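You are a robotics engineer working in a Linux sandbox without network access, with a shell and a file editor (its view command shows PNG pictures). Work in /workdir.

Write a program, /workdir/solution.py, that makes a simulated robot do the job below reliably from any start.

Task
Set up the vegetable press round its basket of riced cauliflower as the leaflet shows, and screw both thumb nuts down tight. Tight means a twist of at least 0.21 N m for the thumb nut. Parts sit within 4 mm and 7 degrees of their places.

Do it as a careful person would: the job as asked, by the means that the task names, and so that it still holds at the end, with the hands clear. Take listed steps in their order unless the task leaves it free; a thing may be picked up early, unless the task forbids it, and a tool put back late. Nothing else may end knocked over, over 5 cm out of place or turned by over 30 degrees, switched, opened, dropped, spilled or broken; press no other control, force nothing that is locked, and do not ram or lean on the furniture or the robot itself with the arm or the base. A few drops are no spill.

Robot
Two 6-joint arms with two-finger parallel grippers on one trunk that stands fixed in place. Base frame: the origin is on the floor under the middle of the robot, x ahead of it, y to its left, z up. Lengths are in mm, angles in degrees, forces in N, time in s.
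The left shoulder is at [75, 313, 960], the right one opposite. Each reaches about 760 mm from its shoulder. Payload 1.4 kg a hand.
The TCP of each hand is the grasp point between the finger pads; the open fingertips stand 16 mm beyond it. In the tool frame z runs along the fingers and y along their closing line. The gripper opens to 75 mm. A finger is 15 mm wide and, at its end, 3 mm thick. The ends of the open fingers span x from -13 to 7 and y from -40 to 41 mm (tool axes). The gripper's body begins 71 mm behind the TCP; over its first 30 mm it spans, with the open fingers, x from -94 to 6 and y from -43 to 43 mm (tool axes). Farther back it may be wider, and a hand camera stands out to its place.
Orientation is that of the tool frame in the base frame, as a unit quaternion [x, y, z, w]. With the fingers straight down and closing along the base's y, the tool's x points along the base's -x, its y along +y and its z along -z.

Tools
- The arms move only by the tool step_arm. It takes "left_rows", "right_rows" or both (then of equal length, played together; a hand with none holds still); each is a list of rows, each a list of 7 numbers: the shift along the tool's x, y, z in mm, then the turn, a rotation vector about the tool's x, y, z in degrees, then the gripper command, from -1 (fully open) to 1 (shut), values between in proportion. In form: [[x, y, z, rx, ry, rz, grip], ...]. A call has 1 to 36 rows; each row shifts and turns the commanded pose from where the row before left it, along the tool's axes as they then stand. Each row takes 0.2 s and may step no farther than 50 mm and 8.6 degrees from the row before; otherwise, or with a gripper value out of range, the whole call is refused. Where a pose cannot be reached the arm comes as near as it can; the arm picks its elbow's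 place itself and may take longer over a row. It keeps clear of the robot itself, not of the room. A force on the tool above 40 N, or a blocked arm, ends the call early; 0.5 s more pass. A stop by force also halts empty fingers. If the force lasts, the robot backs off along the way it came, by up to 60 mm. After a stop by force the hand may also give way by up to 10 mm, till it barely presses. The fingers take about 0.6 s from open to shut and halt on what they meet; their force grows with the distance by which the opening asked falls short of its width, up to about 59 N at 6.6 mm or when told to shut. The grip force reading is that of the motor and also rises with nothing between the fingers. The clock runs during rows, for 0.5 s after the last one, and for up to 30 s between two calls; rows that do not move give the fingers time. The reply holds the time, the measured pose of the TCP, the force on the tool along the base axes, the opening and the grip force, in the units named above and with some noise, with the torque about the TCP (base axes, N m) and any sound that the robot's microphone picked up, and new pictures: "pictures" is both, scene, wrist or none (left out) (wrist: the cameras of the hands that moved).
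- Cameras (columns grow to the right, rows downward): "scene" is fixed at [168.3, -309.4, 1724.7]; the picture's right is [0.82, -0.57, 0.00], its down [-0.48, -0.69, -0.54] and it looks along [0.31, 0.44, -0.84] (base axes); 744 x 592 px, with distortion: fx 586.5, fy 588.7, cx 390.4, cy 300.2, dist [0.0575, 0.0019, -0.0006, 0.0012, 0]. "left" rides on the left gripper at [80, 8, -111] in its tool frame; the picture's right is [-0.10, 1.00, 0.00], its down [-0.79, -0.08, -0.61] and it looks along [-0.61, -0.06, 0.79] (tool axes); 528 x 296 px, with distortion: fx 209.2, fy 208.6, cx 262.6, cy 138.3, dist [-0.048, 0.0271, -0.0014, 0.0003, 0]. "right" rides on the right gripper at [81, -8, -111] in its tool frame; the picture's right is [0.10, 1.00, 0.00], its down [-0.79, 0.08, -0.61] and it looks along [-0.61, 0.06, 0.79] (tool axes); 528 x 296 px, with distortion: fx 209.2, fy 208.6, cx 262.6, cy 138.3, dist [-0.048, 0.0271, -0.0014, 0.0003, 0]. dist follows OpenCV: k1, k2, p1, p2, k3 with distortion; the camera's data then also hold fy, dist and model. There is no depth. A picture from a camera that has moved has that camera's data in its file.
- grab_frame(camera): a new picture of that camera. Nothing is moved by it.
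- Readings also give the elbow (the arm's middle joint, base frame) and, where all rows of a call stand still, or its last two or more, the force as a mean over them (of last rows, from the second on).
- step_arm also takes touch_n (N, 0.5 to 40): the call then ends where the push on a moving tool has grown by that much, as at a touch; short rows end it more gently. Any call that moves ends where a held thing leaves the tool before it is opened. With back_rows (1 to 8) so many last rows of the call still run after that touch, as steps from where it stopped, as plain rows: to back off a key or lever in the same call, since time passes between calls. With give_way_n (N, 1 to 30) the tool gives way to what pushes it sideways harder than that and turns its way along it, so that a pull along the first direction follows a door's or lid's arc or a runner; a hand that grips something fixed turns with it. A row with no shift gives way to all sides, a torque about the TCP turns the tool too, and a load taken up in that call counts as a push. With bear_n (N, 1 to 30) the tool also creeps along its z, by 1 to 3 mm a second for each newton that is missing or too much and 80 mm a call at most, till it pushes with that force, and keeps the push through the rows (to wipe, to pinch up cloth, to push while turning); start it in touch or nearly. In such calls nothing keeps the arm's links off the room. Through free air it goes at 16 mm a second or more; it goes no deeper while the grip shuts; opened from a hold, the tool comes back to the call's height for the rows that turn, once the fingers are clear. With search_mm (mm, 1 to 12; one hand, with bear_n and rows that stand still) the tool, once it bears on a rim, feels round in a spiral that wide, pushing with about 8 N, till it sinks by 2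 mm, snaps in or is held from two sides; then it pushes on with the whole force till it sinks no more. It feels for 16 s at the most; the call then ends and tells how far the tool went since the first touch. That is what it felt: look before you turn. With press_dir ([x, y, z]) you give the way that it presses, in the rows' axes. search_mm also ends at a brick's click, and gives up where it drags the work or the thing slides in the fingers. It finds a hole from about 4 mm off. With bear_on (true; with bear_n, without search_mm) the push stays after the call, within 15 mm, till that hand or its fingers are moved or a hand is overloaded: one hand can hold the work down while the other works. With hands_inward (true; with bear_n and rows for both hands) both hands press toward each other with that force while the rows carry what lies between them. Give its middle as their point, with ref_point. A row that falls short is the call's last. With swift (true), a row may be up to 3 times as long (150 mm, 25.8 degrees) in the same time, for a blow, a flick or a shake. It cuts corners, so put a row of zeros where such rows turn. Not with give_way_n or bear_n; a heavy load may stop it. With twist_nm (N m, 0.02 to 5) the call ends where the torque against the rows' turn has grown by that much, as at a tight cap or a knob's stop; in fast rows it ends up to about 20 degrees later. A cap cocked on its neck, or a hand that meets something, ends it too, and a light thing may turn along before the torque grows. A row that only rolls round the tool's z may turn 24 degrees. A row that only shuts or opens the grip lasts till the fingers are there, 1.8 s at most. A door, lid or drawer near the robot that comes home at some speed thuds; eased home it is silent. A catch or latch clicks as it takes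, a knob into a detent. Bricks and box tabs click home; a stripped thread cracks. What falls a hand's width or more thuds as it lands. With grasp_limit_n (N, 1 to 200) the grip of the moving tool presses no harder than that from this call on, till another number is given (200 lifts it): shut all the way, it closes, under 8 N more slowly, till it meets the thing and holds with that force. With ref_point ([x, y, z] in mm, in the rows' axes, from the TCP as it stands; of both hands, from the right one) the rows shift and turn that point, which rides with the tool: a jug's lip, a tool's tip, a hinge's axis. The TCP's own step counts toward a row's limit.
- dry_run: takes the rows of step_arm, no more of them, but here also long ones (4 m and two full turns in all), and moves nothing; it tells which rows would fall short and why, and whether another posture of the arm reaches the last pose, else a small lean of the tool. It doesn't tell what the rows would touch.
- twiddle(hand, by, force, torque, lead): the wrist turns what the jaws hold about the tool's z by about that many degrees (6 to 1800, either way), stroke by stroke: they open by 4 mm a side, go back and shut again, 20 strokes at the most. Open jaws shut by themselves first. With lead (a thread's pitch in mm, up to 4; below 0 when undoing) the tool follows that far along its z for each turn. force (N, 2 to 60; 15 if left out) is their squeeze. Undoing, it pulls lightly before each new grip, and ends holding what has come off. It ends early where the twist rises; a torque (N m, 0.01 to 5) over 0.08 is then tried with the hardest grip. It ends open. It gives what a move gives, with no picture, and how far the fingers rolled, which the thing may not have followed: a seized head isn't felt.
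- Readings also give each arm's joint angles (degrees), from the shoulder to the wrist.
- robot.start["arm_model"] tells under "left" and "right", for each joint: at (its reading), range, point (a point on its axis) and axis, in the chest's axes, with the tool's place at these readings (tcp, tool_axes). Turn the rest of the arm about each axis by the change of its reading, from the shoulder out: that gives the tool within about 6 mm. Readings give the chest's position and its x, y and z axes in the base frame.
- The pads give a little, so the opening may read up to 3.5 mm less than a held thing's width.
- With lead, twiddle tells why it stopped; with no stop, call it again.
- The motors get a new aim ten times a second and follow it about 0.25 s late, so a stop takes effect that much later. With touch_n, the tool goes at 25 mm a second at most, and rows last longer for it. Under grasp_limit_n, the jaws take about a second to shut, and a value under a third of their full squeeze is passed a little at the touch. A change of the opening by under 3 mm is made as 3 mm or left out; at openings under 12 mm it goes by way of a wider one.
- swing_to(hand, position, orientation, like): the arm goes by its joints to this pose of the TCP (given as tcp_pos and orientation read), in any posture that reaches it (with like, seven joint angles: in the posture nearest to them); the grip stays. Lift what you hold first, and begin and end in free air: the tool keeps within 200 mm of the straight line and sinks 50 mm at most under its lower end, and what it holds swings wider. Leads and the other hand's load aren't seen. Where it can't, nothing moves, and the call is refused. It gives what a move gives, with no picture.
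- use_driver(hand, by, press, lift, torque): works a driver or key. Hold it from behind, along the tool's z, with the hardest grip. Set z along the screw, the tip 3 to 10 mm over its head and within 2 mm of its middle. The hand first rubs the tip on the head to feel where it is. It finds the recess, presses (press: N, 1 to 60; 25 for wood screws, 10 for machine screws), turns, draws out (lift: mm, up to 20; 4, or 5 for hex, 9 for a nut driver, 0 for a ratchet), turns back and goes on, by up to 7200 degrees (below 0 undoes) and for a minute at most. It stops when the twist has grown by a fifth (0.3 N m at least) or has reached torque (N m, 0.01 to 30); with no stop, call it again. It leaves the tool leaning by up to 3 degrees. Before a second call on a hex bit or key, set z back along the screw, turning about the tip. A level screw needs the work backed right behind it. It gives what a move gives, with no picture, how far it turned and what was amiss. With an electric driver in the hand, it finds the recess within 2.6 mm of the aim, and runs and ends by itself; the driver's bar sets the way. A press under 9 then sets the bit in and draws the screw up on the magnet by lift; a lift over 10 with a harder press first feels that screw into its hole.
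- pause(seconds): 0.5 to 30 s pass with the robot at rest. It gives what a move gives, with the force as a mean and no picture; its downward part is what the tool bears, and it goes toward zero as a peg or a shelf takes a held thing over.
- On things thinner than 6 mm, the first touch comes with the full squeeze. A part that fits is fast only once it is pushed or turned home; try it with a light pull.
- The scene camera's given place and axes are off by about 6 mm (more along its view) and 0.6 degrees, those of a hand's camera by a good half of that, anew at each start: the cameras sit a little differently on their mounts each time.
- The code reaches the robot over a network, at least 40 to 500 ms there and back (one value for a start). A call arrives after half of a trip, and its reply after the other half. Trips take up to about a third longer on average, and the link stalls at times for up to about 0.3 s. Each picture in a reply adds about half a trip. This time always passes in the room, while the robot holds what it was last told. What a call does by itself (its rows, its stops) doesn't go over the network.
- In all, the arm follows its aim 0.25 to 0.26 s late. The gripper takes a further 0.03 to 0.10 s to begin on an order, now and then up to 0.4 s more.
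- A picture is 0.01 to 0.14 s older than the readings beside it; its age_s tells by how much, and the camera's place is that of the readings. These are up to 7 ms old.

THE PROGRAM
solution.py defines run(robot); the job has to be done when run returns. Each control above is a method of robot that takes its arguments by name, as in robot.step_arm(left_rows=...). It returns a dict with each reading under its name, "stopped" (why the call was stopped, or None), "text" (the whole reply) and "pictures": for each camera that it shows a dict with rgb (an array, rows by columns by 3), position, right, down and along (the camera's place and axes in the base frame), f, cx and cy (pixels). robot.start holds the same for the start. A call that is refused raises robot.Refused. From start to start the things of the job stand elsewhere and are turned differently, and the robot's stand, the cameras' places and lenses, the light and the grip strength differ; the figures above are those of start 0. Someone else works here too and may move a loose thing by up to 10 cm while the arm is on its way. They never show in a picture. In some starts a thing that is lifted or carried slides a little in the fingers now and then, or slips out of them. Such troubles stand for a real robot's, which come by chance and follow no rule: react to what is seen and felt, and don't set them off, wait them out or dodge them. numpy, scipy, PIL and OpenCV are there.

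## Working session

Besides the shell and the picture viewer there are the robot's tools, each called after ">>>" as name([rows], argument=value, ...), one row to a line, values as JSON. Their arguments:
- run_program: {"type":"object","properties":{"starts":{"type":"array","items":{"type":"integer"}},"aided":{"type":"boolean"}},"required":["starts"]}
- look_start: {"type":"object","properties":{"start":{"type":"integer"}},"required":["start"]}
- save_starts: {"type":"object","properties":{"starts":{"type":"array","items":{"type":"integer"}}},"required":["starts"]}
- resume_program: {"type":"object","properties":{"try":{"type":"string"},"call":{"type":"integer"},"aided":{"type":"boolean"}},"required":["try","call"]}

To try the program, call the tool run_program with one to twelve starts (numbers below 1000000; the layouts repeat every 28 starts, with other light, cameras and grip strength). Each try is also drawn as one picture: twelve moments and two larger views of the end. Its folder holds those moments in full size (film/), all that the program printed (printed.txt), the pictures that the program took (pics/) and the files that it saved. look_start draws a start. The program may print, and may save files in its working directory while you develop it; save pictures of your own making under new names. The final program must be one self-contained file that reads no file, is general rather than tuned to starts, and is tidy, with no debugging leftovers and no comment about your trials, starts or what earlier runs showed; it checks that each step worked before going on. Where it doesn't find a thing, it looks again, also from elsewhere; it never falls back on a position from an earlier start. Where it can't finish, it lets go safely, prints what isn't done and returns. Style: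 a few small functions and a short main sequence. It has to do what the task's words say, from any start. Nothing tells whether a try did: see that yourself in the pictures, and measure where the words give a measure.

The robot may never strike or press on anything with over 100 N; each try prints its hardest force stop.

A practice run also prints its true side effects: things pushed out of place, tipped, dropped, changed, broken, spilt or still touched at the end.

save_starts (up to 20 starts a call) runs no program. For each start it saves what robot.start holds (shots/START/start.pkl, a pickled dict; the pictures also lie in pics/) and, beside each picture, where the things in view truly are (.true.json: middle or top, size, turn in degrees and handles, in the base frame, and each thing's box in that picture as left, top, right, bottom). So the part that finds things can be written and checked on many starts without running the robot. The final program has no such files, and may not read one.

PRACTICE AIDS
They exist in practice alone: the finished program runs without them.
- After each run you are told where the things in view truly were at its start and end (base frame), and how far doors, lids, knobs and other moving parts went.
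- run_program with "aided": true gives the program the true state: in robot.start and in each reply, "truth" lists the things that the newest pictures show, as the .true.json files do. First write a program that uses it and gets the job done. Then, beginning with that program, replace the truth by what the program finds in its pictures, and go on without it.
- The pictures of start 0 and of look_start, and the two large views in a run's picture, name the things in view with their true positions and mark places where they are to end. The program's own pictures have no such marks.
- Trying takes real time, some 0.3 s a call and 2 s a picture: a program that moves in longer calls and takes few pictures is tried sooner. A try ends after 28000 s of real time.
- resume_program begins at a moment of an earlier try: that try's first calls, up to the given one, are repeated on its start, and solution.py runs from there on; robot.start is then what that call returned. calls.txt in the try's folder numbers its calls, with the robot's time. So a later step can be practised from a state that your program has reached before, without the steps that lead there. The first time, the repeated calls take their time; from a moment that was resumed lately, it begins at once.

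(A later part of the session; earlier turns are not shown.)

View /workdir/v/a.png

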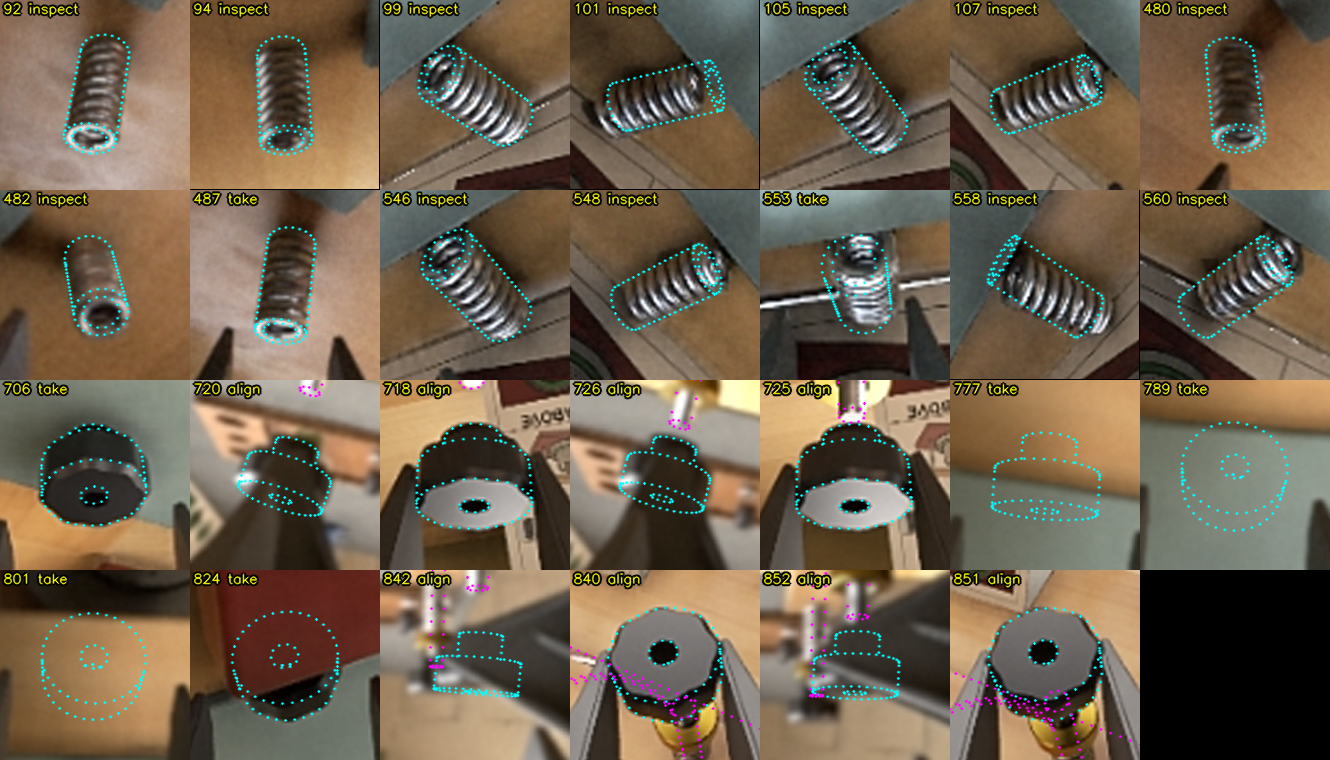

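```bash
cd /workdir && ls && wc -l src/*.py main.txt
```

```text
c1.py
c2.py
c3.py
c4.py
c5.py
cam.py
d1.py
d2.py
d3.py
d4.py
d5.py
d6.py
d7.py
dev.py
ed.py
fit0.py
g4.py
g5.py
g6.py
geo.py
geo2.py
geo3.py
j1.py
j2.py
j3.py
j4.py
k1.py
k2.py
kin.py
lg.py
main.txt
mk.sh
o0.txt
o1.txt
old_e.txt
p1.py
p2.py
pics
rec.py
runs
seen
shots
shots.py
solution.py
src
start0
t1.py
t2.py
t3.py
t4.py
tab.py
tr.sh
v
x1.py
x10.py
x11.py
x12.py
x2.py
x3.py
x4.py
x5.py
x6.py
x7.py
x8.py
x9.py
x_common.py
xdev.py
y1.py
  140 src/a_shapes.py
  241 src/b_arm.py
  317 src/c_sight.py
   78 src/c_spot.py
  182 src/d_bench.py
  106 src/e_plan.py
  235 src/f_work.py
   15 main.txt
 1314 total
```

```bash
cd /workdir && cat src/a_shapes.py src/b_arm.py
```

```text
"""Sets up the vegetable press as its leaflet shows and screws both thumb nuts down tight.

Lengths are in mm, angles in degrees; a pose is a 4 x 4 matrix in the base frame.
"""
from collections import namedtuple
from functools import cache

import cv2
import numpy as np
from numpy.linalg import inv, norm
from scipy.spatial.distance import cdist
from scipy.spatial.transform import Rotation


class Failed(Exception):
    """A step did not work."""


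# ---------------------------------------------------------------- poses

def frame(x=0, y=0, z=0, roll=0, pitch=0, yaw=0):
    """The pose with this place and these turns; arrays give an array of poses."""
    x, y, z, *turns = np.broadcast_arrays(x, y, z, roll, pitch, yaw)
    (a, b, c), (d, e, f) = np.cos(np.radians(turns)), np.sin(np.radians(turns))
    cells = [c * b, c * e * d - f * a, c * e * a + f * d, x,
             f * b, f * e * d + c * a, f * e * a - c * d, y,
             -e, b * d, b * a, z, 0 * a, 0 * a, 0 * a, 0 * a + 1]
    return np.stack(cells, -1).reshape(x.shape + (4, 4))


def rigid(rotation, place):
    pose = np.zeros(np.shape(place)[:-1] + (4, 4))
    pose[..., :3, :3], pose[..., :3, 3], pose[..., 3, 3] = rotation, place, 1
    return pose


def carry(pose, points):
    """Points given in the pose's frame, in the frame around it."""
    return points @ np.swapaxes(pose[..., :3, :3], -1, -2) + pose[..., None, :3, 3]


def step_between(a, b):
    """Shift and rotation vector that lead from pose a to pose b, in a's axes."""
    change = inv(a) @ b
    return np.concatenate([change[..., :3, 3], Rotation.from_matrix(change[..., :3, :3]).as_rotvec(True)], -1)


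def stepped(pose, step):
    return pose @ rigid(Rotation.from_rotvec(step[..., 3:], True).as_matrix(), step[..., :3])


def line(a, b, shift, turn):
    """Poses from a to b, no more than that shift and turn apart."""
    step = step_between(a, b)
    count = int(max(norm(step[:3]) / shift, norm(step[3:]) / turn)) + 1
    return stepped(a, np.linspace(0, 1, count + 1)[:, None] * step)


def combos(*ranges):
    return [grid.ravel() for grid in np.meshgrid(*ranges, indexing='ij')]


def heading(vector):
    return np.degrees(np.arctan2(vector[..., 1], vector[..., 0]))


def lean(pose):
    return np.degrees(np.arccos(np.clip(pose[..., 2, 2], -1, 1)))


# ---------------------------------------------------------------- things

TABLE, ROD_TOP, ROD_X = 740, 235, 95
ROUNDING = 1.4  # the rounded top edges of the base and the boards show this much below their tops
Tube = namedtuple('Tube', 'radius low high bore x', defaults=(0, 0))
Box = namedtuple('Box', 'half_x half_y low high')
SHAPES = {
    'base': [Box(123.3, 78.9, 5.3, 28.9), Tube(73.3, 28.9, 34.6, 71.2)] + [Tube(3.8, 35, ROD_TOP - 1, 0, x) for x in (ROD_X, -ROD_X)],
    'drip pan': [Tube(68, 0, 24, 64.5), Tube(64.5, 0, 4)],
    'drain grid': [Tube(50.2, 0, 24, 46), Tube(62.5, 3.3, 7)],
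    'basket': [Tube(45, 0, 74, 42), Tube(42, 0, 49)],
    'press plate': [Tube(39.7, 3, 10.5), Tube(10.8, 10.5, 34)],
    'pusher block': [Tube(21, 0, 60)],
    'cross bar': [Box(116, 18, 0, 18)] + [Tube(4.8, 0, 18, 0, x) for x in (ROD_X, -ROD_X)],
    'spring': [Tube(8.5, 0, 36, 5.7)],
    'collar': [Tube(11, 0, 9, 4.7)],
    'thumb nut': [Tube(8, 0, 9.5, 4), Tube(15.5, 9.5, 21, 4)],
    'board': [Box(157.2, 134.9, 1.6, 6.6)],
    'leaflet': [Box(.5, 210, 0, 309)],
    'stand': [Box(174, 415, 800, 882), Box(105, 350, 882, 960)],
    'unseen parts': [Box(500, 900, 0, 85)],
    'wall': [Box(900, 100, 0, 2000)],
}


class Thing:
    """A known shape whose pose has its origin in the middle of its foot."""

    def __init__(self, name, pose):
        self.name, self.pose, self.shape = name, pose, SHAPES[name]
        self.height, self.radius = max(solid.high for solid in self.shape), max(solid[0] for solid in self.shape)
        self.size = norm([self.radius, self.height / 2, getattr(self.shape[0], 'half_y', 0)])
        self.viewing_distance = 165 + .7 * self.radius

    @property
    def middle(self):
        return self.pose[:3, 3] + self.pose[:3, 2] * self.height / 2

    def distance(self, points):
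        x, y, z = np.moveaxis((points - self.pose[:3, 3]) @ self.pose[:3, :3], -1, 0)
        least = np.inf
        for solid in self.shape:
            if isinstance(solid, Box):
                aside = corner(abs(x) - solid.half_x, abs(y) - solid.half_y)
            else:
                out = np.hypot(x - solid.x, y)
                aside = np.maximum(out - solid.radius, solid.bore - out) if solid.bore else out - solid.radius
            least = np.minimum(least, corner(aside, np.maximum(solid.low - z, z - solid.high)))
        return least

    def skin(self):
        """Points on the top and the bottom of each solid, in the thing's own frame."""
        points = []
        for solid in self.shape:
            if isinstance(solid, Box):
                x, y = combos(np.linspace(-solid.half_x, solid.half_x, 20), [-solid.half_y, 0, solid.half_y])
            else:
                out, around = combos(np.arange(solid.radius, solid.bore, -22), np.linspace(0, 2 * np.pi, 4 + int(solid.radius / 3), False))
                x, y = solid.x + out * np.cos(around), out * np.sin(around)
            points += [np.c_[x, y, 0 * x + z] for z in (solid.low, solid.high)]
        return np.vstack(points)

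    def nudged(self, values):
        """The pose after a shift and a turn about the thing's middle, in its own axes."""
        return stepped(self.pose @ frame(z=self.height / 2), values) @ frame(z=-self.height / 2)


def corner(a, b):
    """Signed distance to a corner from the signed distances to its two faces."""
    return np.hypot(np.maximum(a, 0), np.maximum(b, 0)) + np.minimum(np.maximum(a, b), 0)


# ---------------------------------------------------------------- the arms

UPPER, FORE, BEND, WRIST, HAND, ASIDE = 264, 252.3, 13.75, 73.8, 166.2, 43.9
LIMITS = np.array([[-148, 173], [-88, 118], [32, 165], [-88, 88], [2, 178], [-118, 118]])
LINK_WEIGHTS = [(11.8, 0, 132), (8.8, 0, 126), (7.8, 0, 50), (7.8, -35, -95)]  # N, at this x and z
SOFTNESS, SLACK = np.array([0, .06, .02, .5, .9, 0]), np.array([.11, .3, .04, .04, .1, 0])  # per N m; either way
FRICTION = np.array([.18, .2, .2, .27, .3, .35])  # how far each joint trails its command when it bears no weight
STIFFNESS = np.array([1.4, 1.4, 1.4, .22, .2, .2])  # N m for each degree that a joint is kept from its command
OPEN = 75
# Sections of a finger in tool axes: z, thickness, x of its back edge. Its front edge is straight.
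BLADE = np.array([[15.8, 2.4, -4.7], [8, 3.9, -12.2], [0, 5.3, -18.7], [-10, 7, -25], [-20, 11, -31.5],
                  [-30, 15.2, -38], [-40, 19.4, -46], [-56, 24, -93]])
FRONT = 6.6
PAD = frame(1, 0, 12)
# Balls (x, y, z, radius) that cover the upper arm, the forearm, the wrist and the hand.
LINK_BALLS = [
    [[0, 0, z, 55] for z in (130, 200, 264)],
    [[0, 0, z, 50] for z in (70, 130, 190, 252)],
    [[0, 0, 74, 45], [-40, 0, 74, 42], [-72, 0, 74, 42]],
    [[x, y, -84, 22] for x in (-80, -56, -32, -8) for y in (-30, 0, 30)] + [[-44, 0, z, 38] for z in (-115, -145)]
    + [[x, 0, -120, 13] for x in (0, 15, 30, 45, 60, 72)] + [[91, y, -124, 23] for y in (-6, 6)],
]


def links(side, joints):
    """Poses of the upper arm, the forearm, the wrist and the tool."""
    swing, shoulder, elbow, bend, tip, roll = np.moveaxis(joints, -1, 0)
    upper = frame(60, side * 300, 960, yaw=-side * swing) @ frame(20, pitch=shoulder)
    fore = upper @ frame(z=UPPER, pitch=elbow - BEND)
    wrist = fore @ frame(z=FORE, pitch=bend + BEND)
    hand = wrist @ frame(z=WRIST, roll=side * (90 - tip)) @ frame(yaw=-side * roll)
    return upper, fore, wrist, hand @ frame(ASIDE, 0, HAND)


def solve_joints(side, tool):
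    """Joint angles for a tool pose."""
    wrist = (tool @ [-ASIDE, 0, -HAND, 1])[..., :3] - [60, side * 300, 960]
    axes = frame(yaw=-heading(wrist)) @ tool
    pitch = np.arctan2(axes[..., 0, 2], axes[..., 2, 2]) % (2 * np.pi)
    out = np.hypot(wrist[..., 0], wrist[..., 1]) - 20 - WRIST * np.sin(pitch)
    up = wrist[..., 2] - WRIST * np.cos(pitch)
    elbow = np.arccos(np.clip((out ** 2 + up ** 2 - UPPER ** 2 - FORE ** 2) / (2 * UPPER * FORE), -1, 1))
    shoulder = np.arctan2(out, up) - np.arctan2(FORE * np.sin(elbow), UPPER + FORE * np.cos(elbow))
    angles = [-side * np.radians(heading(wrist)), shoulder, elbow, pitch - shoulder - elbow,
              side * np.arcsin(np.clip(axes[..., 1, 2], -1, 1)), -side * np.arctan2(axes[..., 1, 0], axes[..., 1, 1])]
    return np.degrees(np.stack(angles, -1)) + [0, 0, BEND, -BEND, 90, 0]


def finger_balls(width):
    balls = []
    for z, thickness, back in BLADE:
        radius = thickness / 2
        for x in np.linspace(FRONT - radius, back + radius, int((FRONT - back) / (4 + radius)) + 1):
            balls += [[x, side * (width / 2 + radius), min(z, BLADE[0, 0] - radius), radius * 1.15] for side in (1, -1)]
    return np.array(balls)


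def camera_pose(picture):
    return rigid(Rotation.from_matrix(np.c_[picture['right'], picture['down'], picture['along']]).as_matrix(), picture['position'])


def torques(side, joints, weights):
    """The torque that weights on the links put on each joint."""
    frames = links(side, joints[..., None, :] + np.eye(7, 6))
    energy = sum(weight * (pose @ [x, 0, z, 1])[..., 2] for pose, (weight, x, z) in zip(frames[-len(weights):], weights))
    return np.degrees(energy[..., 6:] - energy[..., :6]) / 1000


def sag(side, joints, push):
    """How far each joint stands beyond its reading while the tool pushes down with that force."""
    torque = torques(side, joints, LINK_WEIGHTS) - torques(side, joints, [(push, 0, 12)])
    return torque * SOFTNESS + np.tanh(torque * 20) * SLACK


class Arm:
    """One arm: where its tool truly is, where it can go, and how it gets there."""

    def __init__(self, robot, name):
        self.robot, self.name, self.side = robot, name, 1 if name == 'left' else -1
        self.reply, self.opening, self.root = robot.start, OPEN, frame(60, self.side * 300, 960)
        self.read_mount = inv(self.read_pose) @ camera_pose(robot.start['pictures'][name])
        self.errors = np.zeros(18)  # of the joints' zeros, the root's pose and the camera's mount
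        self.lag, self.aim, self.push = np.zeros(6), self.motors, 0
        self.load = self.hold = self.other = None

    def reading(self, key):
        return np.array(self.reply[f'{self.name}_{key}'])

    @property
    def read_pose(self):
        return rigid(Rotation.from_quat(self.reading('orientation')).as_matrix(), self.reading('tcp_pos'))

    @property
    def width(self):
        return float(self.reading('width'))

    @property
    def motors(self):
        return solve_joints(self.side, self.read_pose)

    @property
    def joints(self):
        return self.motors + sag(self.side, self.motors, self.push) + self.lag

    @property
    def pose(self):
        return self.tool_pose(self.joints)

    @property
    def mount(self):
        return stepped(self.read_mount, self.errors[..., 12:])

    @property
    def root_error(self):
        return stepped(self.root, self.errors[..., 6:12]) @ inv(self.root)

    def tool_pose(self, joints):
        return self.root_error @ links(self.side, joints + self.errors[..., :6])[-1]

    def read_joints(self, poses):
        return solve_joints(self.side, inv(self.root_error) @ poses) - self.errors[:6]

    def spare(self, poses):
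        """Degrees left to the nearest joint limit; below 0 the pose is out of reach."""
        joints = self.read_joints(poses)
        return np.minimum(joints - LIMITS[:, 0], LIMITS[:, 1] - joints).min(-1)

    def balls(self, poses, width):
        """Middles and radii of the balls that cover the arm at these tool poses."""
        frames = links(self.side, solve_joints(self.side, poses))[:3] + (poses, poses)
        groups = [np.array(group) for group in LINK_BALLS] + [finger_balls(width)]
        middles = [carry(pose, group[:, :3]) for pose, group in zip(frames, groups)]
        return np.concatenate(middles, -2), np.vstack(groups)[:, 3]

    def distance(self, points):
        middles, radii = self.balls(self.pose, self.width)
        return (cdist(points.reshape(-1, 3), middles) - radii).min(1).reshape(points.shape[:-1]) - 15

    def gaps(self, poses, obstacles, width, load=None):
        """At each pose, the room left to the joints, round the arm, and round the fingers with the points of their load."""
        gaps = np.repeat(6 * self.spare(poses)[..., None], 3, -1)
        within = gaps[..., 0] > -30
        if within.any():
            middles, radii = self.balls(poses[within], width)
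            if load is not None:
                middles = np.concatenate([middles, carry(poses[within], load)], 1)
                radii = np.r_[radii, np.zeros(len(load))]
            room = np.min([middles[..., 2] - TABLE] + [obstacle.distance(middles) for obstacle in obstacles], 0) - radii
            gaps[within, 1:] = np.minimum.reduceat(room, [0, sum(map(len, LINK_BALLS))], 1)
        return gaps

    def route(self, goal, obstacles, count=500):
        """Poses to pass through on a free way to the goal; what is held stays as upright as it is."""
        ends, rng = np.array([self.pose, goal]), np.random.default_rng(0)
        load = carry(self.hold, self.load.skin()) if self.load else None
        end_gaps = self.gaps(ends, obstacles, self.width, load).clip([[-99], [-4]])

        def advance(a, b):
            """A free pose on the line from a to b, and whether it is b."""
            poses = line(a, b, 10, 3)
            from_ends = cdist(poses[:, :3, 3], ends[:, :3, 3])[..., None]
            wanted = np.minimum(end_gaps - 2 + from_ends / 6, 16).min(1)
            free = (self.gaps(poses, obstacles, self.width, load) >= wanted).all(1)
            return poses[-1 if free.all() else int(.7 * free.argmin())], free.all()

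        # Two trees of ways grow from both ends towards ever wider detours until they meet.
        scale = np.linspace(0, 1, count) ** .3
        detours = stepped(ends[0], rng.uniform(-.5, 1.5, (count, 1)).clip(0, 1) * step_between(*ends))
        detours = detours if self.load else detours @ frame(pitch=scale * rng.normal(0, 30, count))
        detours[:, :3, :3] = (frame(yaw=scale * rng.normal(0, 35, count)) @ detours)[:, :3, :3]
        detours[:, :3, 3] += scale[:, None] * rng.normal([-50, 0, 150], [130, 130, 130], (count, 3))
        trees = [[[end]] for end in ends]
        for detour in detours[self.spare(detours) > 0]:
            met = True
            for tree in trees:
                way = tree[norm(step_between(np.array([way[-1] for way in tree]), detour) * [1, 1, 1, 3, 3, 3], axis=1).argmin()]
                stop, arrived = advance(way[-1], detour)
                tree.append(way + [stop])
                met &= arrived
            if met:
                way, stops = trees[0][-1] + trees[1][-1][-2::-1], []
                while len(way) > 1:
                    way = way[next((k for k in range(len(way) - 1, 1, -1) if advance(way[0], way[k])[1]), 1):]
                    stops.append(way[0])
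                return stops
        raise Failed(f'no free way for the {self.name} arm')

    def play(self, steps, **options):
        """Runs rows of shifts and turns at the present opening; returns why they stopped early, if they did."""
        rows = [[*map(float, step), 1 - 2 * float(self.opening) / OPEN] for step in steps]
        for first in range(0, len(rows), 36):
            before = self.joints[0]
            self.reply = self.robot.step_arm(**{f'{self.name}_rows': rows[first:first + 36]}, **options)
            self.lag[0] = np.clip(self.lag[0] + before - self.joints[0], -SLACK[0], SLACK[0])
            if self.reply['stopped']:
                return self.reply['stopped']

    def check_load(self):
        if part := self.load:
            part.pose = self.pose @ self.hold
            if self.width < GRIPS[part.name].width / 3:
                self.load = None
                raise Failed(f'the {part.name} has slipped out of the fingers')

    def follow(self, stops, pace=40, push=None):
        """Moves in straight lines through the stops, in free air or else pushing down with the given force."""
        poses, self.push = [self.pose], push or 0
        for stop in stops:
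            poses += list(line(poses[-1], stop, pace, 7.6)[1:])
        joints, lead, aims = self.read_joints(np.array(poses)), 0, [links(self.side, self.aim)[-1]]
        commands = joints - sag(self.side, joints, self.push) - self.lag + torques(self.side, joints, [(self.push, 0, 12)]) / STIFFNESS
        frictions = FRICTION + .08 * abs(torques(self.side, joints, LINK_WEIGHTS)) / STIFFNESS
        for change, command, friction in zip(np.diff(joints, axis=0), commands[1:], frictions[1:]):
            lead = np.clip(lead + 3 * change, -friction, friction)
            aims += list(line(aims[-1], links(self.side, command + lead)[-1], 49, 8.5)[1:])
        stopped = self.play(step_between(np.array(aims[:-1]), np.array(aims[1:])))
        self.aim = self.motors if stopped else command + lead
        if push is None:
            self.aim = self.aim.clip(self.motors - friction, self.motors + friction)
        self.check_load()
        if stopped:
            raise Failed(f'the {self.name} arm has met something')

    def settle(self, goal, within=1.2):
        """Repeats a move until the tool is that near to the goal."""
        for _ in range(8):
            miss = step_between(self.pose, goal)
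            if norm(miss[:3]) < within and norm(miss[3:]) < within:
                break
            self.follow([goal])

    def set_opening(self, opening):
        if opening != self.opening:
            self.opening = opening
            self.play(np.zeros((1, 6)))

    def look(self):
        self.play(np.zeros((1, 6)), pictures='wrist')
        return View(self, self.reply['pictures'][self.name])
```

```bash
cd /workdir && cat src/c_sight.py src/c_spot.py
```

```text
# ---------------------------------------------------------------- matching shapes to pictures

def hidden(shape, points, eye):
    """Which points the solids hide from the eye, all in the shape's frame."""
    rays = eye - points + 1e-6
    covered = np.zeros(points.shape[:-1], bool)

    def between(axis, low, high):
        a, b = (low + .15 - points[..., axis]) / rays[..., axis], (high - .15 - points[..., axis]) / rays[..., axis]
        return np.minimum(a, b), np.maximum(a, b)

    def within(x, radius):
        start, square = points[..., :2] - [x, 0], (rays[..., :2] ** 2).sum(-1)
        middle = -(start * rays[..., :2]).sum(-1) / square
        half = np.sqrt(np.maximum(middle ** 2 - ((start ** 2).sum(-1) - radius ** 2) / square, 0))
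        return middle - half, middle + half

    for solid in shape:
        if isinstance(solid, Box):
            spans, bore = [between(0, -solid.half_x, solid.half_x), between(1, -solid.half_y, solid.half_y)], (9, 9)
        else:
            spans, bore = [within(solid.x, solid.radius - .15)], within(solid.x, solid.bore + .15)
        enter, leave = np.swapaxes(spans + [between(2, solid.low, solid.high)], 0, 1)
        enter, leave = enter.max(0).clip(0), leave.min(0).clip(None, 1)
        covered |= (leave > enter) & ((bore[0] > enter) | (bore[1] < leave))
    return covered


def straight(a, b, spacing):
    """Points along an edge, each followed by the edge's direction."""
    a, b = np.array(a, float), np.array(b, float)
    count = 1 + int(norm(b - a) / spacing)
    return np.c_[a + np.outer((np.arange(count) + .5) / count, b - a), np.tile((b - a) / norm(b - a), (count, 1))]


def circle(x, radius, z, spacing):
    around = np.linspace(0, 2 * np.pi, max(10, int(2 * np.pi * radius / spacing)), False)
    cos, sin = np.cos(around), np.sin(around)
    return np.stack([x + radius * cos, radius * sin, 0 * cos + z, -sin, cos, 0 * cos], 1)


def outline(shape, eye, spacing):
    """The edges of a shape that the eye can see."""
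    edges = []
    for solid in shape:
        levels = solid.low, solid.high
        if isinstance(solid, Box):
            posts = np.array([[1, 1], [-1, 1], [-1, -1], [1, -1]]) * solid[:2]
            edges += [straight([*a, z], [*b, z], spacing) for a, b in zip(posts, np.roll(posts, 1, 0)) for z in levels]
        else:
            towards = eye[:2] - [solid.x, 0]
            sides = np.radians(heading(towards)) + np.array([1, -1]) * np.arccos(min(1, solid.radius / norm(towards)))
            posts = np.c_[solid.x + solid.radius * np.cos(sides), solid.radius * np.sin(sides)]
            edges += [circle(solid.x, radius, z, spacing) for radius in (solid.radius, solid.bore) if radius for z in levels]
        edges += [straight([*post, solid.low], [*post, solid.high], spacing) for post in posts]
    edges = np.vstack(edges)
    return edges[~hidden(shape, edges[:, :3], eye)]


def finger_outline(width):
    edges = []
    for side in (1, -1):
        outer = [[FRONT, side * (width / 2 + thickness), z] for z, thickness, _ in BLADE[:-1]]
        inner = [[back, side * width / 2, z] for z, _, back in BLADE[:-1]]
        chain = outer[::-1] + [[FRONT, side * width / 2, BLADE[0, 0]]] + inner
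        edges += [straight(a, b, 2) for a, b in zip(chain, chain[1:])]
    return np.vstack(edges)


def sample(image, pixels, method=cv2.INTER_LINEAR):
    grid = pixels.reshape(-1, pixels.shape[-2], 2).astype(np.float32)
    values = [cv2.remap(image, part, None, method) for part in np.array_split(grid, 1 + len(grid) // 30000)]
    return np.concatenate(values).reshape(pixels.shape[:-1] + image.shape[2:])


class View:
    """A picture from a hand's camera, with the arm's readings at that moment."""

    def __init__(self, arm, picture):
        self.arm, self.picture, self.width = arm, picture, arm.width
        self.joints, self.error, self.other_arm = arm.joints, np.zeros(6), arm.other.balls(arm.other.pose, arm.other.width)
        lab = cv2.cvtColor(picture['rgb'][:204].astype(np.float32) / 255, cv2.COLOR_RGB2Lab)
        mottling = cv2.morphologyEx(cv2.GaussianBlur(abs(lab - cv2.medianBlur(lab, 5))[..., 0], (0, 0), 1), cv2.MORPH_OPEN, np.ones((5, 5)))
        self.lab = np.dstack([lab, np.tanh(mottling / 2)])
        self.mask_fingers()
        smooth = cv2.GaussianBlur(lab * np.float32([1, 1.5, 1.5]), (0, 0), .7) / 32
        dx, dy = cv2.Scharr(smooth, -1, 1, 0), cv2.Scharr(smooth, -1, 0, 1)
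        xx, xy, yy = (dx * dx).sum(-1), 2 * (dx * dy).sum(-1), (dy * dy).sum(-1)
        peak = cv2.dilate(xx + yy, np.ones((5, 5))) + 3 * np.median(xx + yy) + 2
        self.tensor, self.field, self.fields = np.dstack([xx, xy, yy]), np.dstack([(xx - yy) / peak, xy / peak]), {}

    def mask_fingers(self):
        self.clear = np.zeros(self.lab.shape[:2], np.uint8)
        self.clear[2:-2, 2:-2] = 1
        for side in (1, -1):
            hull = np.array([[x, side * (self.width / 2 + y), z + 2] for z, thickness, back in BLADE
                             for x in (FRONT + 1, back) for y in (-2, thickness + 3)])
            cv2.fillConvexPoly(self.clear, cv2.convexHull(self.project(carry(inv(self.arm.mount), hull)).astype(np.int32)), 0)

    @property
    def camera(self):
        return stepped(self.arm.tool_pose(self.joints) @ self.arm.mount, self.error)

    def project(self, points):
        """Pixels of points that are given in the camera's frame."""
        lens = self.picture
        k1, k2, p1, p2 = lens['dist'][:4]
        depth = points[..., 2].clip(5)
        x, y = points[..., 0] / depth, points[..., 1] / depth
        square = x * x + y * y
        scale = 1 + square * (k1 + k2 * square) + 2 * (p1 * y + p2 * x)
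        return np.stack([lens['f'] * (x * scale + p2 * square) + lens['cx'], lens['fy'] * (y * scale + p1 * square) + lens['cy']], -1)

    def trace(self, pose, edges):
        """Pixels and normals of the edges of something at that pose in the camera's frame."""
        pixels = self.project(carry(pose, edges[..., :3]))
        along = self.project(carry(pose, edges[..., :3] + edges[..., 3:] / 2)) - pixels + 1e-9
        return pixels, along[..., ::-1] * [1, -1] / norm(along, axis=-1, keepdims=True)

    def support(self, pose, edges, blur):
        """How plainly the picture shows each edge, give or take the blur: 1 at best, 0 by chance."""
        if blur not in self.fields:
            self.fields = {blur: cv2.GaussianBlur(self.field, (0, 0), blur) * np.hypot(1, blur / .9, dtype=np.float32)}
        pixels, normals = self.trace(pose.astype(np.float32), edges.astype(np.float32))
        field, x, y = sample(self.fields[blur], pixels), normals[..., 0], normals[..., 1]
        return (field[..., 0] * (x * x - y * y) + field[..., 1] * 2 * x * y).clip(-.5, 1)

    def nearest_edges(self, pixels, normals, reach):
        """How far along each normal the likeliest edge lies, and how much to trust it."""
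        shifts, (x, y) = np.arange(-reach - 1, reach + 1.1, .25), normals.T
        tensors = sample(self.tensor, pixels[:, None] + shifts[:, None] * normals[:, None])
        profile = np.sqrt(abs((tensors * np.c_[x * x, x * y, y * y][:, None]).sum(-1)))
        profile = cv2.GaussianBlur(profile, (9, 1), 1.6)
        before, here, after = profile[:, :-2], profile[:, 1:-1], profile[:, 2:]
        merit = (here > before) * (here >= after) * here / (here + 4) * np.exp(-1.4 * (shifts[1:-1] / reach) ** 2)
        best = np.arange(len(pixels)), merit.argmax(1)
        before, here, after = before[best], here[best], after[best]
        fraction = ((before - after) / (before - 2 * here + after - 1e-6)).clip(-1, 1)
        return shifts[best[1] + 1] + fraction / 8, (merit[best] > 0) * here ** 2 / (here ** 2 + 9)

    def shows(self, points, things):
        """Which points lie in the picture, hidden neither by an arm nor by one of the things."""
        camera, (middles, radii) = self.camera, self.other_arm
        rays, middles = carry(inv(camera), points), carry(inv(camera), middles)
        shown = sample(self.clear, self.project(rays[:, None]))[:, 0] > 0
        rays, points = rays[shown], points[shown]
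        squares, products = (rays ** 2).sum(1, keepdims=True), rays @ middles.T
        share = (products / squares).clip(0, 1)
        covered = (share * (share * squares - 2 * products) < (radii + 2.5) ** 2 - (middles ** 2).sum(1)).any(1)
        for thing in things:
            middle = (inv(camera) @ [*thing.middle, 1])[:3]
            near = middle @ middle - (rays @ middle) ** 2 / squares[:, 0] < thing.size ** 2
            if near.any():
                covered[near] |= hidden(thing.shape, carry(inv(thing.pose), points[near]), (inv(thing.pose) @ camera)[:3, 3])
        shown[shown] = ~covered
        return shown

    def edges(self, thing, things=(), coarse=1):
        """The edges of a thing that are in sight among the other things."""
        edges = outline(thing.shape, (inv(thing.pose) @ self.camera)[:3, 3], coarse * (1 + thing.radius / 30))
        return edges[self.shows(carry(thing.pose, edges[:, :3]), [other for other in things if other is not thing])]


def climb(score, middle, spread, blurs, count=300):
    """Random search for the values with the best score, which narrows as the blur shrinks."""
    rng, scatter = np.random.default_rng(0), np.diag(np.square(spread))
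    for blur in blurs:
        trials = rng.multivariate_normal(middle, scatter, count)
        best = trials[np.argsort(-score(trials, blur))[:count // 15]]
        middle, scatter = best.mean(0), .75 * (best - middle).T @ (best - middle) / len(best) + .15 * scatter
    return middle


def fit(sightings, poses_for, values, spread, reaches):
    """Adjusts values until the sighted edges lie on edges of the pictures.

    A sighting is a view and the edges of something in it; poses_for(values) gives each sighting's pose
    in its camera's frame. The spread tells how far from zero each value may be expected.
    """
    values, prior = np.array(values, float), np.diag(np.asarray(spread, float) ** -2)
    for reach in reaches:
        poses = poses_for(values)
        slopes = np.stack([step_between(poses, poses_for(values + nudge)) * 100 for nudge in np.eye(len(values)) / 100], -1)
        rows = [np.zeros((0, len(values) + 2))]
        for (view, edges), pose, slope in zip(sightings, poses, slopes):
            if len(edges):
                pixels, normals = view.trace(pose, edges)
                moved = view.project(carry(stepped(pose, np.eye(6) / 100), edges[:, :3])) - pixels
                rows.append(np.column_stack([(100 * moved * normals).sum(-1).T @ slope, *view.nearest_edges(pixels, normals, reach)]))
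        rows, change = np.vstack(rows), 0 * values
        effect, misses, trust = rows[:, :-2], rows[:, -2], rows[:, -1]
        for _ in range(5):
            weighted = effect.T * trust / (1 + ((misses - effect @ change) / (.3 * reach)) ** 2)
            change = np.linalg.solve(weighted @ effect + prior, weighted @ misses - prior @ values)
        values += change
    return values


def matcher(views, thing, things=(), coarse=2):
    """A function that tells how well the views bear out the thing at poses near its own."""
    sightings = [(view, inv(view.camera), view.edges(thing, things, coarse)) for view in views]
    count = 8 + sum(len(edges) for *_, edges in sightings)
    return lambda poses, blur: sum((view.support(seen @ poses, edges, blur).sum(-1) for view, seen, edges in sightings if len(edges)),
                                   np.zeros(poses.shape[:-2])) / count


VIEW_SPREAD = np.array([.8, .8, .8, .15, .15, .15])


def refine(views, thing, things, spread, blurs):
    """Moves the thing, within about the spread, to where the views show it; returns how well they do."""
    match, rough = matcher(views, thing, things), Thing(thing.name, thing.pose)
    nudge = climb(lambda nudges, blur: match(rough.nudged(nudges), blur) - .004 * ((nudges / spread) ** 2).sum(1), np.zeros(6), spread, blurs)
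    thing.pose, cameras = rough.nudged(nudge), np.array([view.camera for view in views])
    values = fit([(view, view.edges(thing, things)) for view in views],
                 lambda values: inv(stepped(cameras, values[6:].reshape(-1, 6))) @ rough.nudged(values[:6]),
                 np.r_[nudge, np.zeros(6 * len(views))], np.r_[spread, np.tile(VIEW_SPREAD, len(views) - 1), VIEW_SPREAD / 4], (2, 1.5, 1.5, 1))
    thing.pose = rough.nudged(values[:6])
    return matcher(views, thing, things)(thing.pose, 1)


def anchor(view, landmarks, things):
    """Corrects the pose of the view's camera by where the landmarks appear."""
    camera, poses = view.camera, np.array([landmark.pose for landmark in landmarks])
    view.error = fit([(view, view.edges(landmark, things)) for landmark in landmarks], lambda error: inv(stepped(camera, error)) @ poses,
                     np.zeros(6), VIEW_SPREAD, (4, 4, 3, 2, 1.5, 1.5))


def colours(views, points):
    """Lightness, a, b and mottling of the points in each view, and whether that view shows them."""
    pixels = [view.project(carry(inv(view.camera), points)) for view in views]
    lab = np.array([sample(view.lab, spots) for view, spots in zip(views, pixels)])
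    return *np.moveaxis(lab, -1, 0), np.array([sample(view.clear, spots) for view, spots in zip(views, pixels)])


def table_grid(spacing, height):
    x, y = np.mgrid[100:860:spacing, -720:760:spacing]
    return np.dstack([x, y, 0 * x + height]).astype(float)


def coloured_slab(views, name, has_colour, yaws):
    """The rough pose of the slab whose top best covers a patch of its colour."""
    slab = SHAPES[name][0]
    grid = table_grid(8, TABLE + slab.high)
    _, a, b, _, shown = colours(views, grid)
    votes = (shown * (has_colour(grid, a, b) - .3)).sum(0) / (shown.sum(0) + .5)
    around = np.dstack([*np.mgrid[-240:241:8, -240:241:8], np.zeros((61, 61))])
    masks = [(abs(carry(frame(yaw=-yaw), around)[..., :2]) < slab[:2]).all(-1) for yaw in yaws]
    scores = np.array([cv2.filter2D(votes, -1, mask / mask.sum(), borderType=cv2.BORDER_CONSTANT) for mask in masks])
    if scores.max() < .08:
        raise Failed(f'the {name} is not to be seen')
    turn, row, column = np.unravel_index(scores.argmax(), scores.shape)
    return Thing(name, frame(*grid[row, column, :2], TABLE, yaw=yaws[turn]))


# ---------------------------------------------------------------- calibration

ERROR_SPREAD = np.array([.7, 1, 1, 2.5, 2.5, 2, 10, 5, 3, .5, 1, .01, 3, 3, 5, .25, .25, .25])


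def slid(pose, values):
    """The pose, slid and turned on the table."""
    return frame(*pose[:3, 3]) @ frame(values[..., 0], values[..., 1], yaw=values[..., 2]) @ frame(*-pose[:3, 3]) @ pose


def slide_into_place(views, thing, spread, blurs, things=()):
    """Slides the thing on the table to where the views show it; returns how well they do."""
    match = matcher(views, thing, things, 3)
    thing.pose = slid(thing.pose, climb(lambda slides, blur: match(slid(thing.pose, slides), blur), np.zeros(3), spread, blurs))
    return match(thing.pose, 1)


def calibrate_mount(arm, views):
    """Finds where the camera sits from where the fingers appear."""
    shifts = np.stack(combos(np.arange(-10, 11), np.arange(-10, 11), np.arange(-15, 16, 3), 0, 0, 0), 1)
    tools = inv(stepped(arm.read_mount, shifts))
    scores = sum(view.support(tools, finger_outline(view.width)[::3], 1).mean(1) for view in views)
    arm.errors[12:] = shifts[scores.argmax()]
    for view in views:
        view.mask_fingers()


def calibrate_roughly(arm, views, base):
    """Searches for the arm's errors and the base's pose that explain the views; returns that pose."""
    mount, edges = arm.errors[12:], [outline(base.shape, (inv(base.pose) @ view.camera)[:3, 3], 25) for view in views]

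    def score(trials, blur):
        arm.errors = np.c_[trials[:, :6], np.zeros((len(trials), 6)), np.tile(mount, (len(trials), 1))]
        poses = slid(base.pose, trials[:, 6:])
        return np.mean([view.support(inv(view.camera) @ poses, some, blur).mean(1) for view, some in zip(views, edges)], 0)

    best = climb(score, np.zeros(9), np.r_[ERROR_SPREAD[:6], 15, 15, 5], np.repeat([9, 6, 4, 3, 2, 1], 4), 900)
    arm.errors = np.r_[best[:6], np.zeros(6), mount]
    return slid(base.pose, best[6:])


def calibrate(arms, views, landmarks, things, reaches):
    """Fits the arms' errors and the landmarks' places on the table to all the views."""
    starts = [landmark.pose for landmark in landmarks]
    views = [view for arm in arms for view in views if view.arm is arm]

    def poses_for(values):
        cameras = []
        for arm, errors in zip(arms, values[:36].reshape(2, 18)):
            arm.errors = errors.copy()
            cameras += list(inv(arm.tool_pose(np.array([view.joints for view in views if view.arm is arm])) @ arm.mount))
        for landmark, start, slide in zip(landmarks, starts, values[36:].reshape(-1, 3)):
            landmark.pose = slid(start, slide)
        tools = {arm: inv(arm.mount) for arm in arms}
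        return np.concatenate([cameras @ landmark.pose for landmark in landmarks] + [[tools[view.arm] for view in views]])

    sightings = [(view, view.edges(landmark, things)) for landmark in landmarks for view in views]
    sightings += [(view, finger_outline(view.width)[::3]) for view in views]
    values = np.concatenate([arm.errors for arm in arms] + [np.zeros(3 * len(landmarks))])
    poses_for(fit(sightings, poses_for, values, np.r_[ERROR_SPREAD, ERROR_SPREAD, [50, 50, 20] * len(landmarks)] / 5, reaches))


# ---------------------------------------------------------------- spotting loose parts

# Each part's colour (Lab) and the angles by which it can lie tipped.
# The shiny springs are known by their mottling, and so are the holes of the bar, whose wood looks like the table.
LOOKS = {'drain grid': ((54, -27, 22), (0,)), 'basket': ((44, 1, 12), (0,)), 'drip pan': ((70, 1, 1), (0,)),
         'press plate': ((82, 1, 6), (0,)), 'pusher block': ((32, 10, 15), (0, 90)), 'collar': ((42, 4, 36), (0, 30)),
         'thumb nut': ((24, 1, 1), (0, 46, 90, 180)), 'spring': ((48, 2, 6), (0, 90, 90)), 'cross bar': ((20, 11, 22), (0, 0, 0, 0))}
EYES = frame(*combos(0, 0, 0, 0, np.arange(6, 180, 12), np.arange(0, 360, 20)))


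@cache
def templates(name):
    """For each side that a part is seen from: 32 of its edges in order round its middle, 8 points on it and 8 beside it."""
    part, rings = Thing(name, frame()), []
    shape = [Tube(part.radius, z, z + 12) for z in (0, 12, 24)] if name == 'spring' else part.shape[:1] if name == 'cross bar' else part.shape
    for eye in EYES:
        edges = outline(shape, part.middle + 300 * eye[:3, 2], .7 + part.radius / 30) - [*part.middle, 0, 0, 0]
        rings.append(edges[np.argsort(heading(edges[:, :3] @ eye[:3, :3]))[np.linspace(0, len(edges) - 1, 32).astype(int)]])
    rings = np.float32(rings)
    points = np.hstack([scale * rings[:, ::4, :3] for scale in (.65, 1.8)])
    if name == 'cross bar':
        points[:] = np.vstack([circle(x, radius, 9, 9)[::3, :3] for radius in (1.5, 11) for x in (ROD_X, -ROD_X)])
    return rings, points


def likeness(views, name, poses, things, blur):
    """How well the views bear out a part's edges all round, and its colour, with its middle at each of many poses."""
    colour, total, weights = np.float32([*LOOKS[name][0], 1]), np.zeros((len(poses), 6)), np.full((len(poses), 1), .4)
    tolerance = np.float32([40, 7, 12, .3] if name in ('spring', 'cross bar') else [8, 3, 5, 9] + abs(colour) / 4)
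    for view in views:
        shown = view.shows(poses[:, :3, 3], things)
        if shown.any():
            seen = (inv(view.camera) @ poses[shown]).astype(np.float32)
            sides = ((seen[:, None, :3, 3] @ seen[:, :3, :3])[:, 0] @ EYES[:, :3, 2].T).argmin(1)
            edges, points = (template[sides] for template in templates(name))
            quarters = view.support(seen, edges, blur).reshape(-1, 4, 8).mean(2)
            tints = np.exp(-(sample(view.lab, view.project(carry(seen, points))) - colour) ** 2 @ tolerance ** -2 / 2)
            weight = (250 / norm(seen[:, :3, 3:], axis=1).clip(250)) ** 2
            total[shown] += weight * np.c_[quarters, tints.reshape(-1, 2, 8).mean(2)]
            weights[shown] += weight
    *quarters, inside, outside = (total / weights).T
    return (np.mean(quarters, 0) + np.min(quarters, 0)) / 2 + .5 * inside - .3 * outside


def ground(points, slabs):
    """The height of the table, or of a slab on it, under each point."""
    heights = np.full(points.shape[:-1], float(TABLE))
    for slab in slabs:
        box = slab.shape[0]
        heights[(abs((points - slab.pose[:3, 3]) @ slab.pose[:3, :2]) < box[:2]).all(-1)] = TABLE + box.high + ROUNDING
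    return heights


def spot(views, name, places, slabs, things):
    """The likeness and the pose of the likeliest such part that rests near one of the places and is none of the things."""
    rng, part = np.random.default_rng(0), Thing(name, frame())
    skin = part.skin() - part.middle

    def thrown(somewhere):
        return frame(*somewhere[:, :2].T, pitch=rng.choice(LOOKS[name][1], len(somewhere)), yaw=rng.uniform(0, 360, len(somewhere)))

    poses = thrown(np.repeat(places, len(LOOKS[name][1]), 0))
    for blur, count in zip(np.geomspace(2 + part.size / 25, 1, 9), (300, 100, 60, 40, 30, 20, 20, 10, 10)):
        points = carry(poses, skin)
        poses[:, 2, 3] += (ground(points, slabs) - points[..., 2]).max(1)
        poses = poses[np.min([thing.distance(poses[:, :3, 3] + [0, 0, 3]) for thing in things], 0) > 5.5]
        scores = likeness(views, name, poses, things, blur)
        order = np.argsort(-scores)
        kinds = np.c_[poses[order, :2, 3] / 25, poses[order, :3, 2] * 1.2].round()
        best = poses[order[np.sort(np.unique(kinds, axis=0, return_index=True)[1])[:count]]]
        parents = np.resize(best, (int(300 * count ** .5), 4, 4))
        parents = parents @ frame(rng.normal(0, 5 * blur * (name == 'cross bar'), len(parents)))
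        nudges = frame(*rng.normal(0, blur * np.r_[1.2, 1.2, 0, np.array([35, 35, 70]) / part.size], (len(parents), 6)).T)
        children = rigid((nudges @ parents)[:, :3, :3], (nudges + parents)[:, :3, 3])
        poses = np.concatenate([best, children, thrown(children[:10 * count, :3, 3])])
    return scores.max(), best[0] @ frame(z=-part.height / 2)
```

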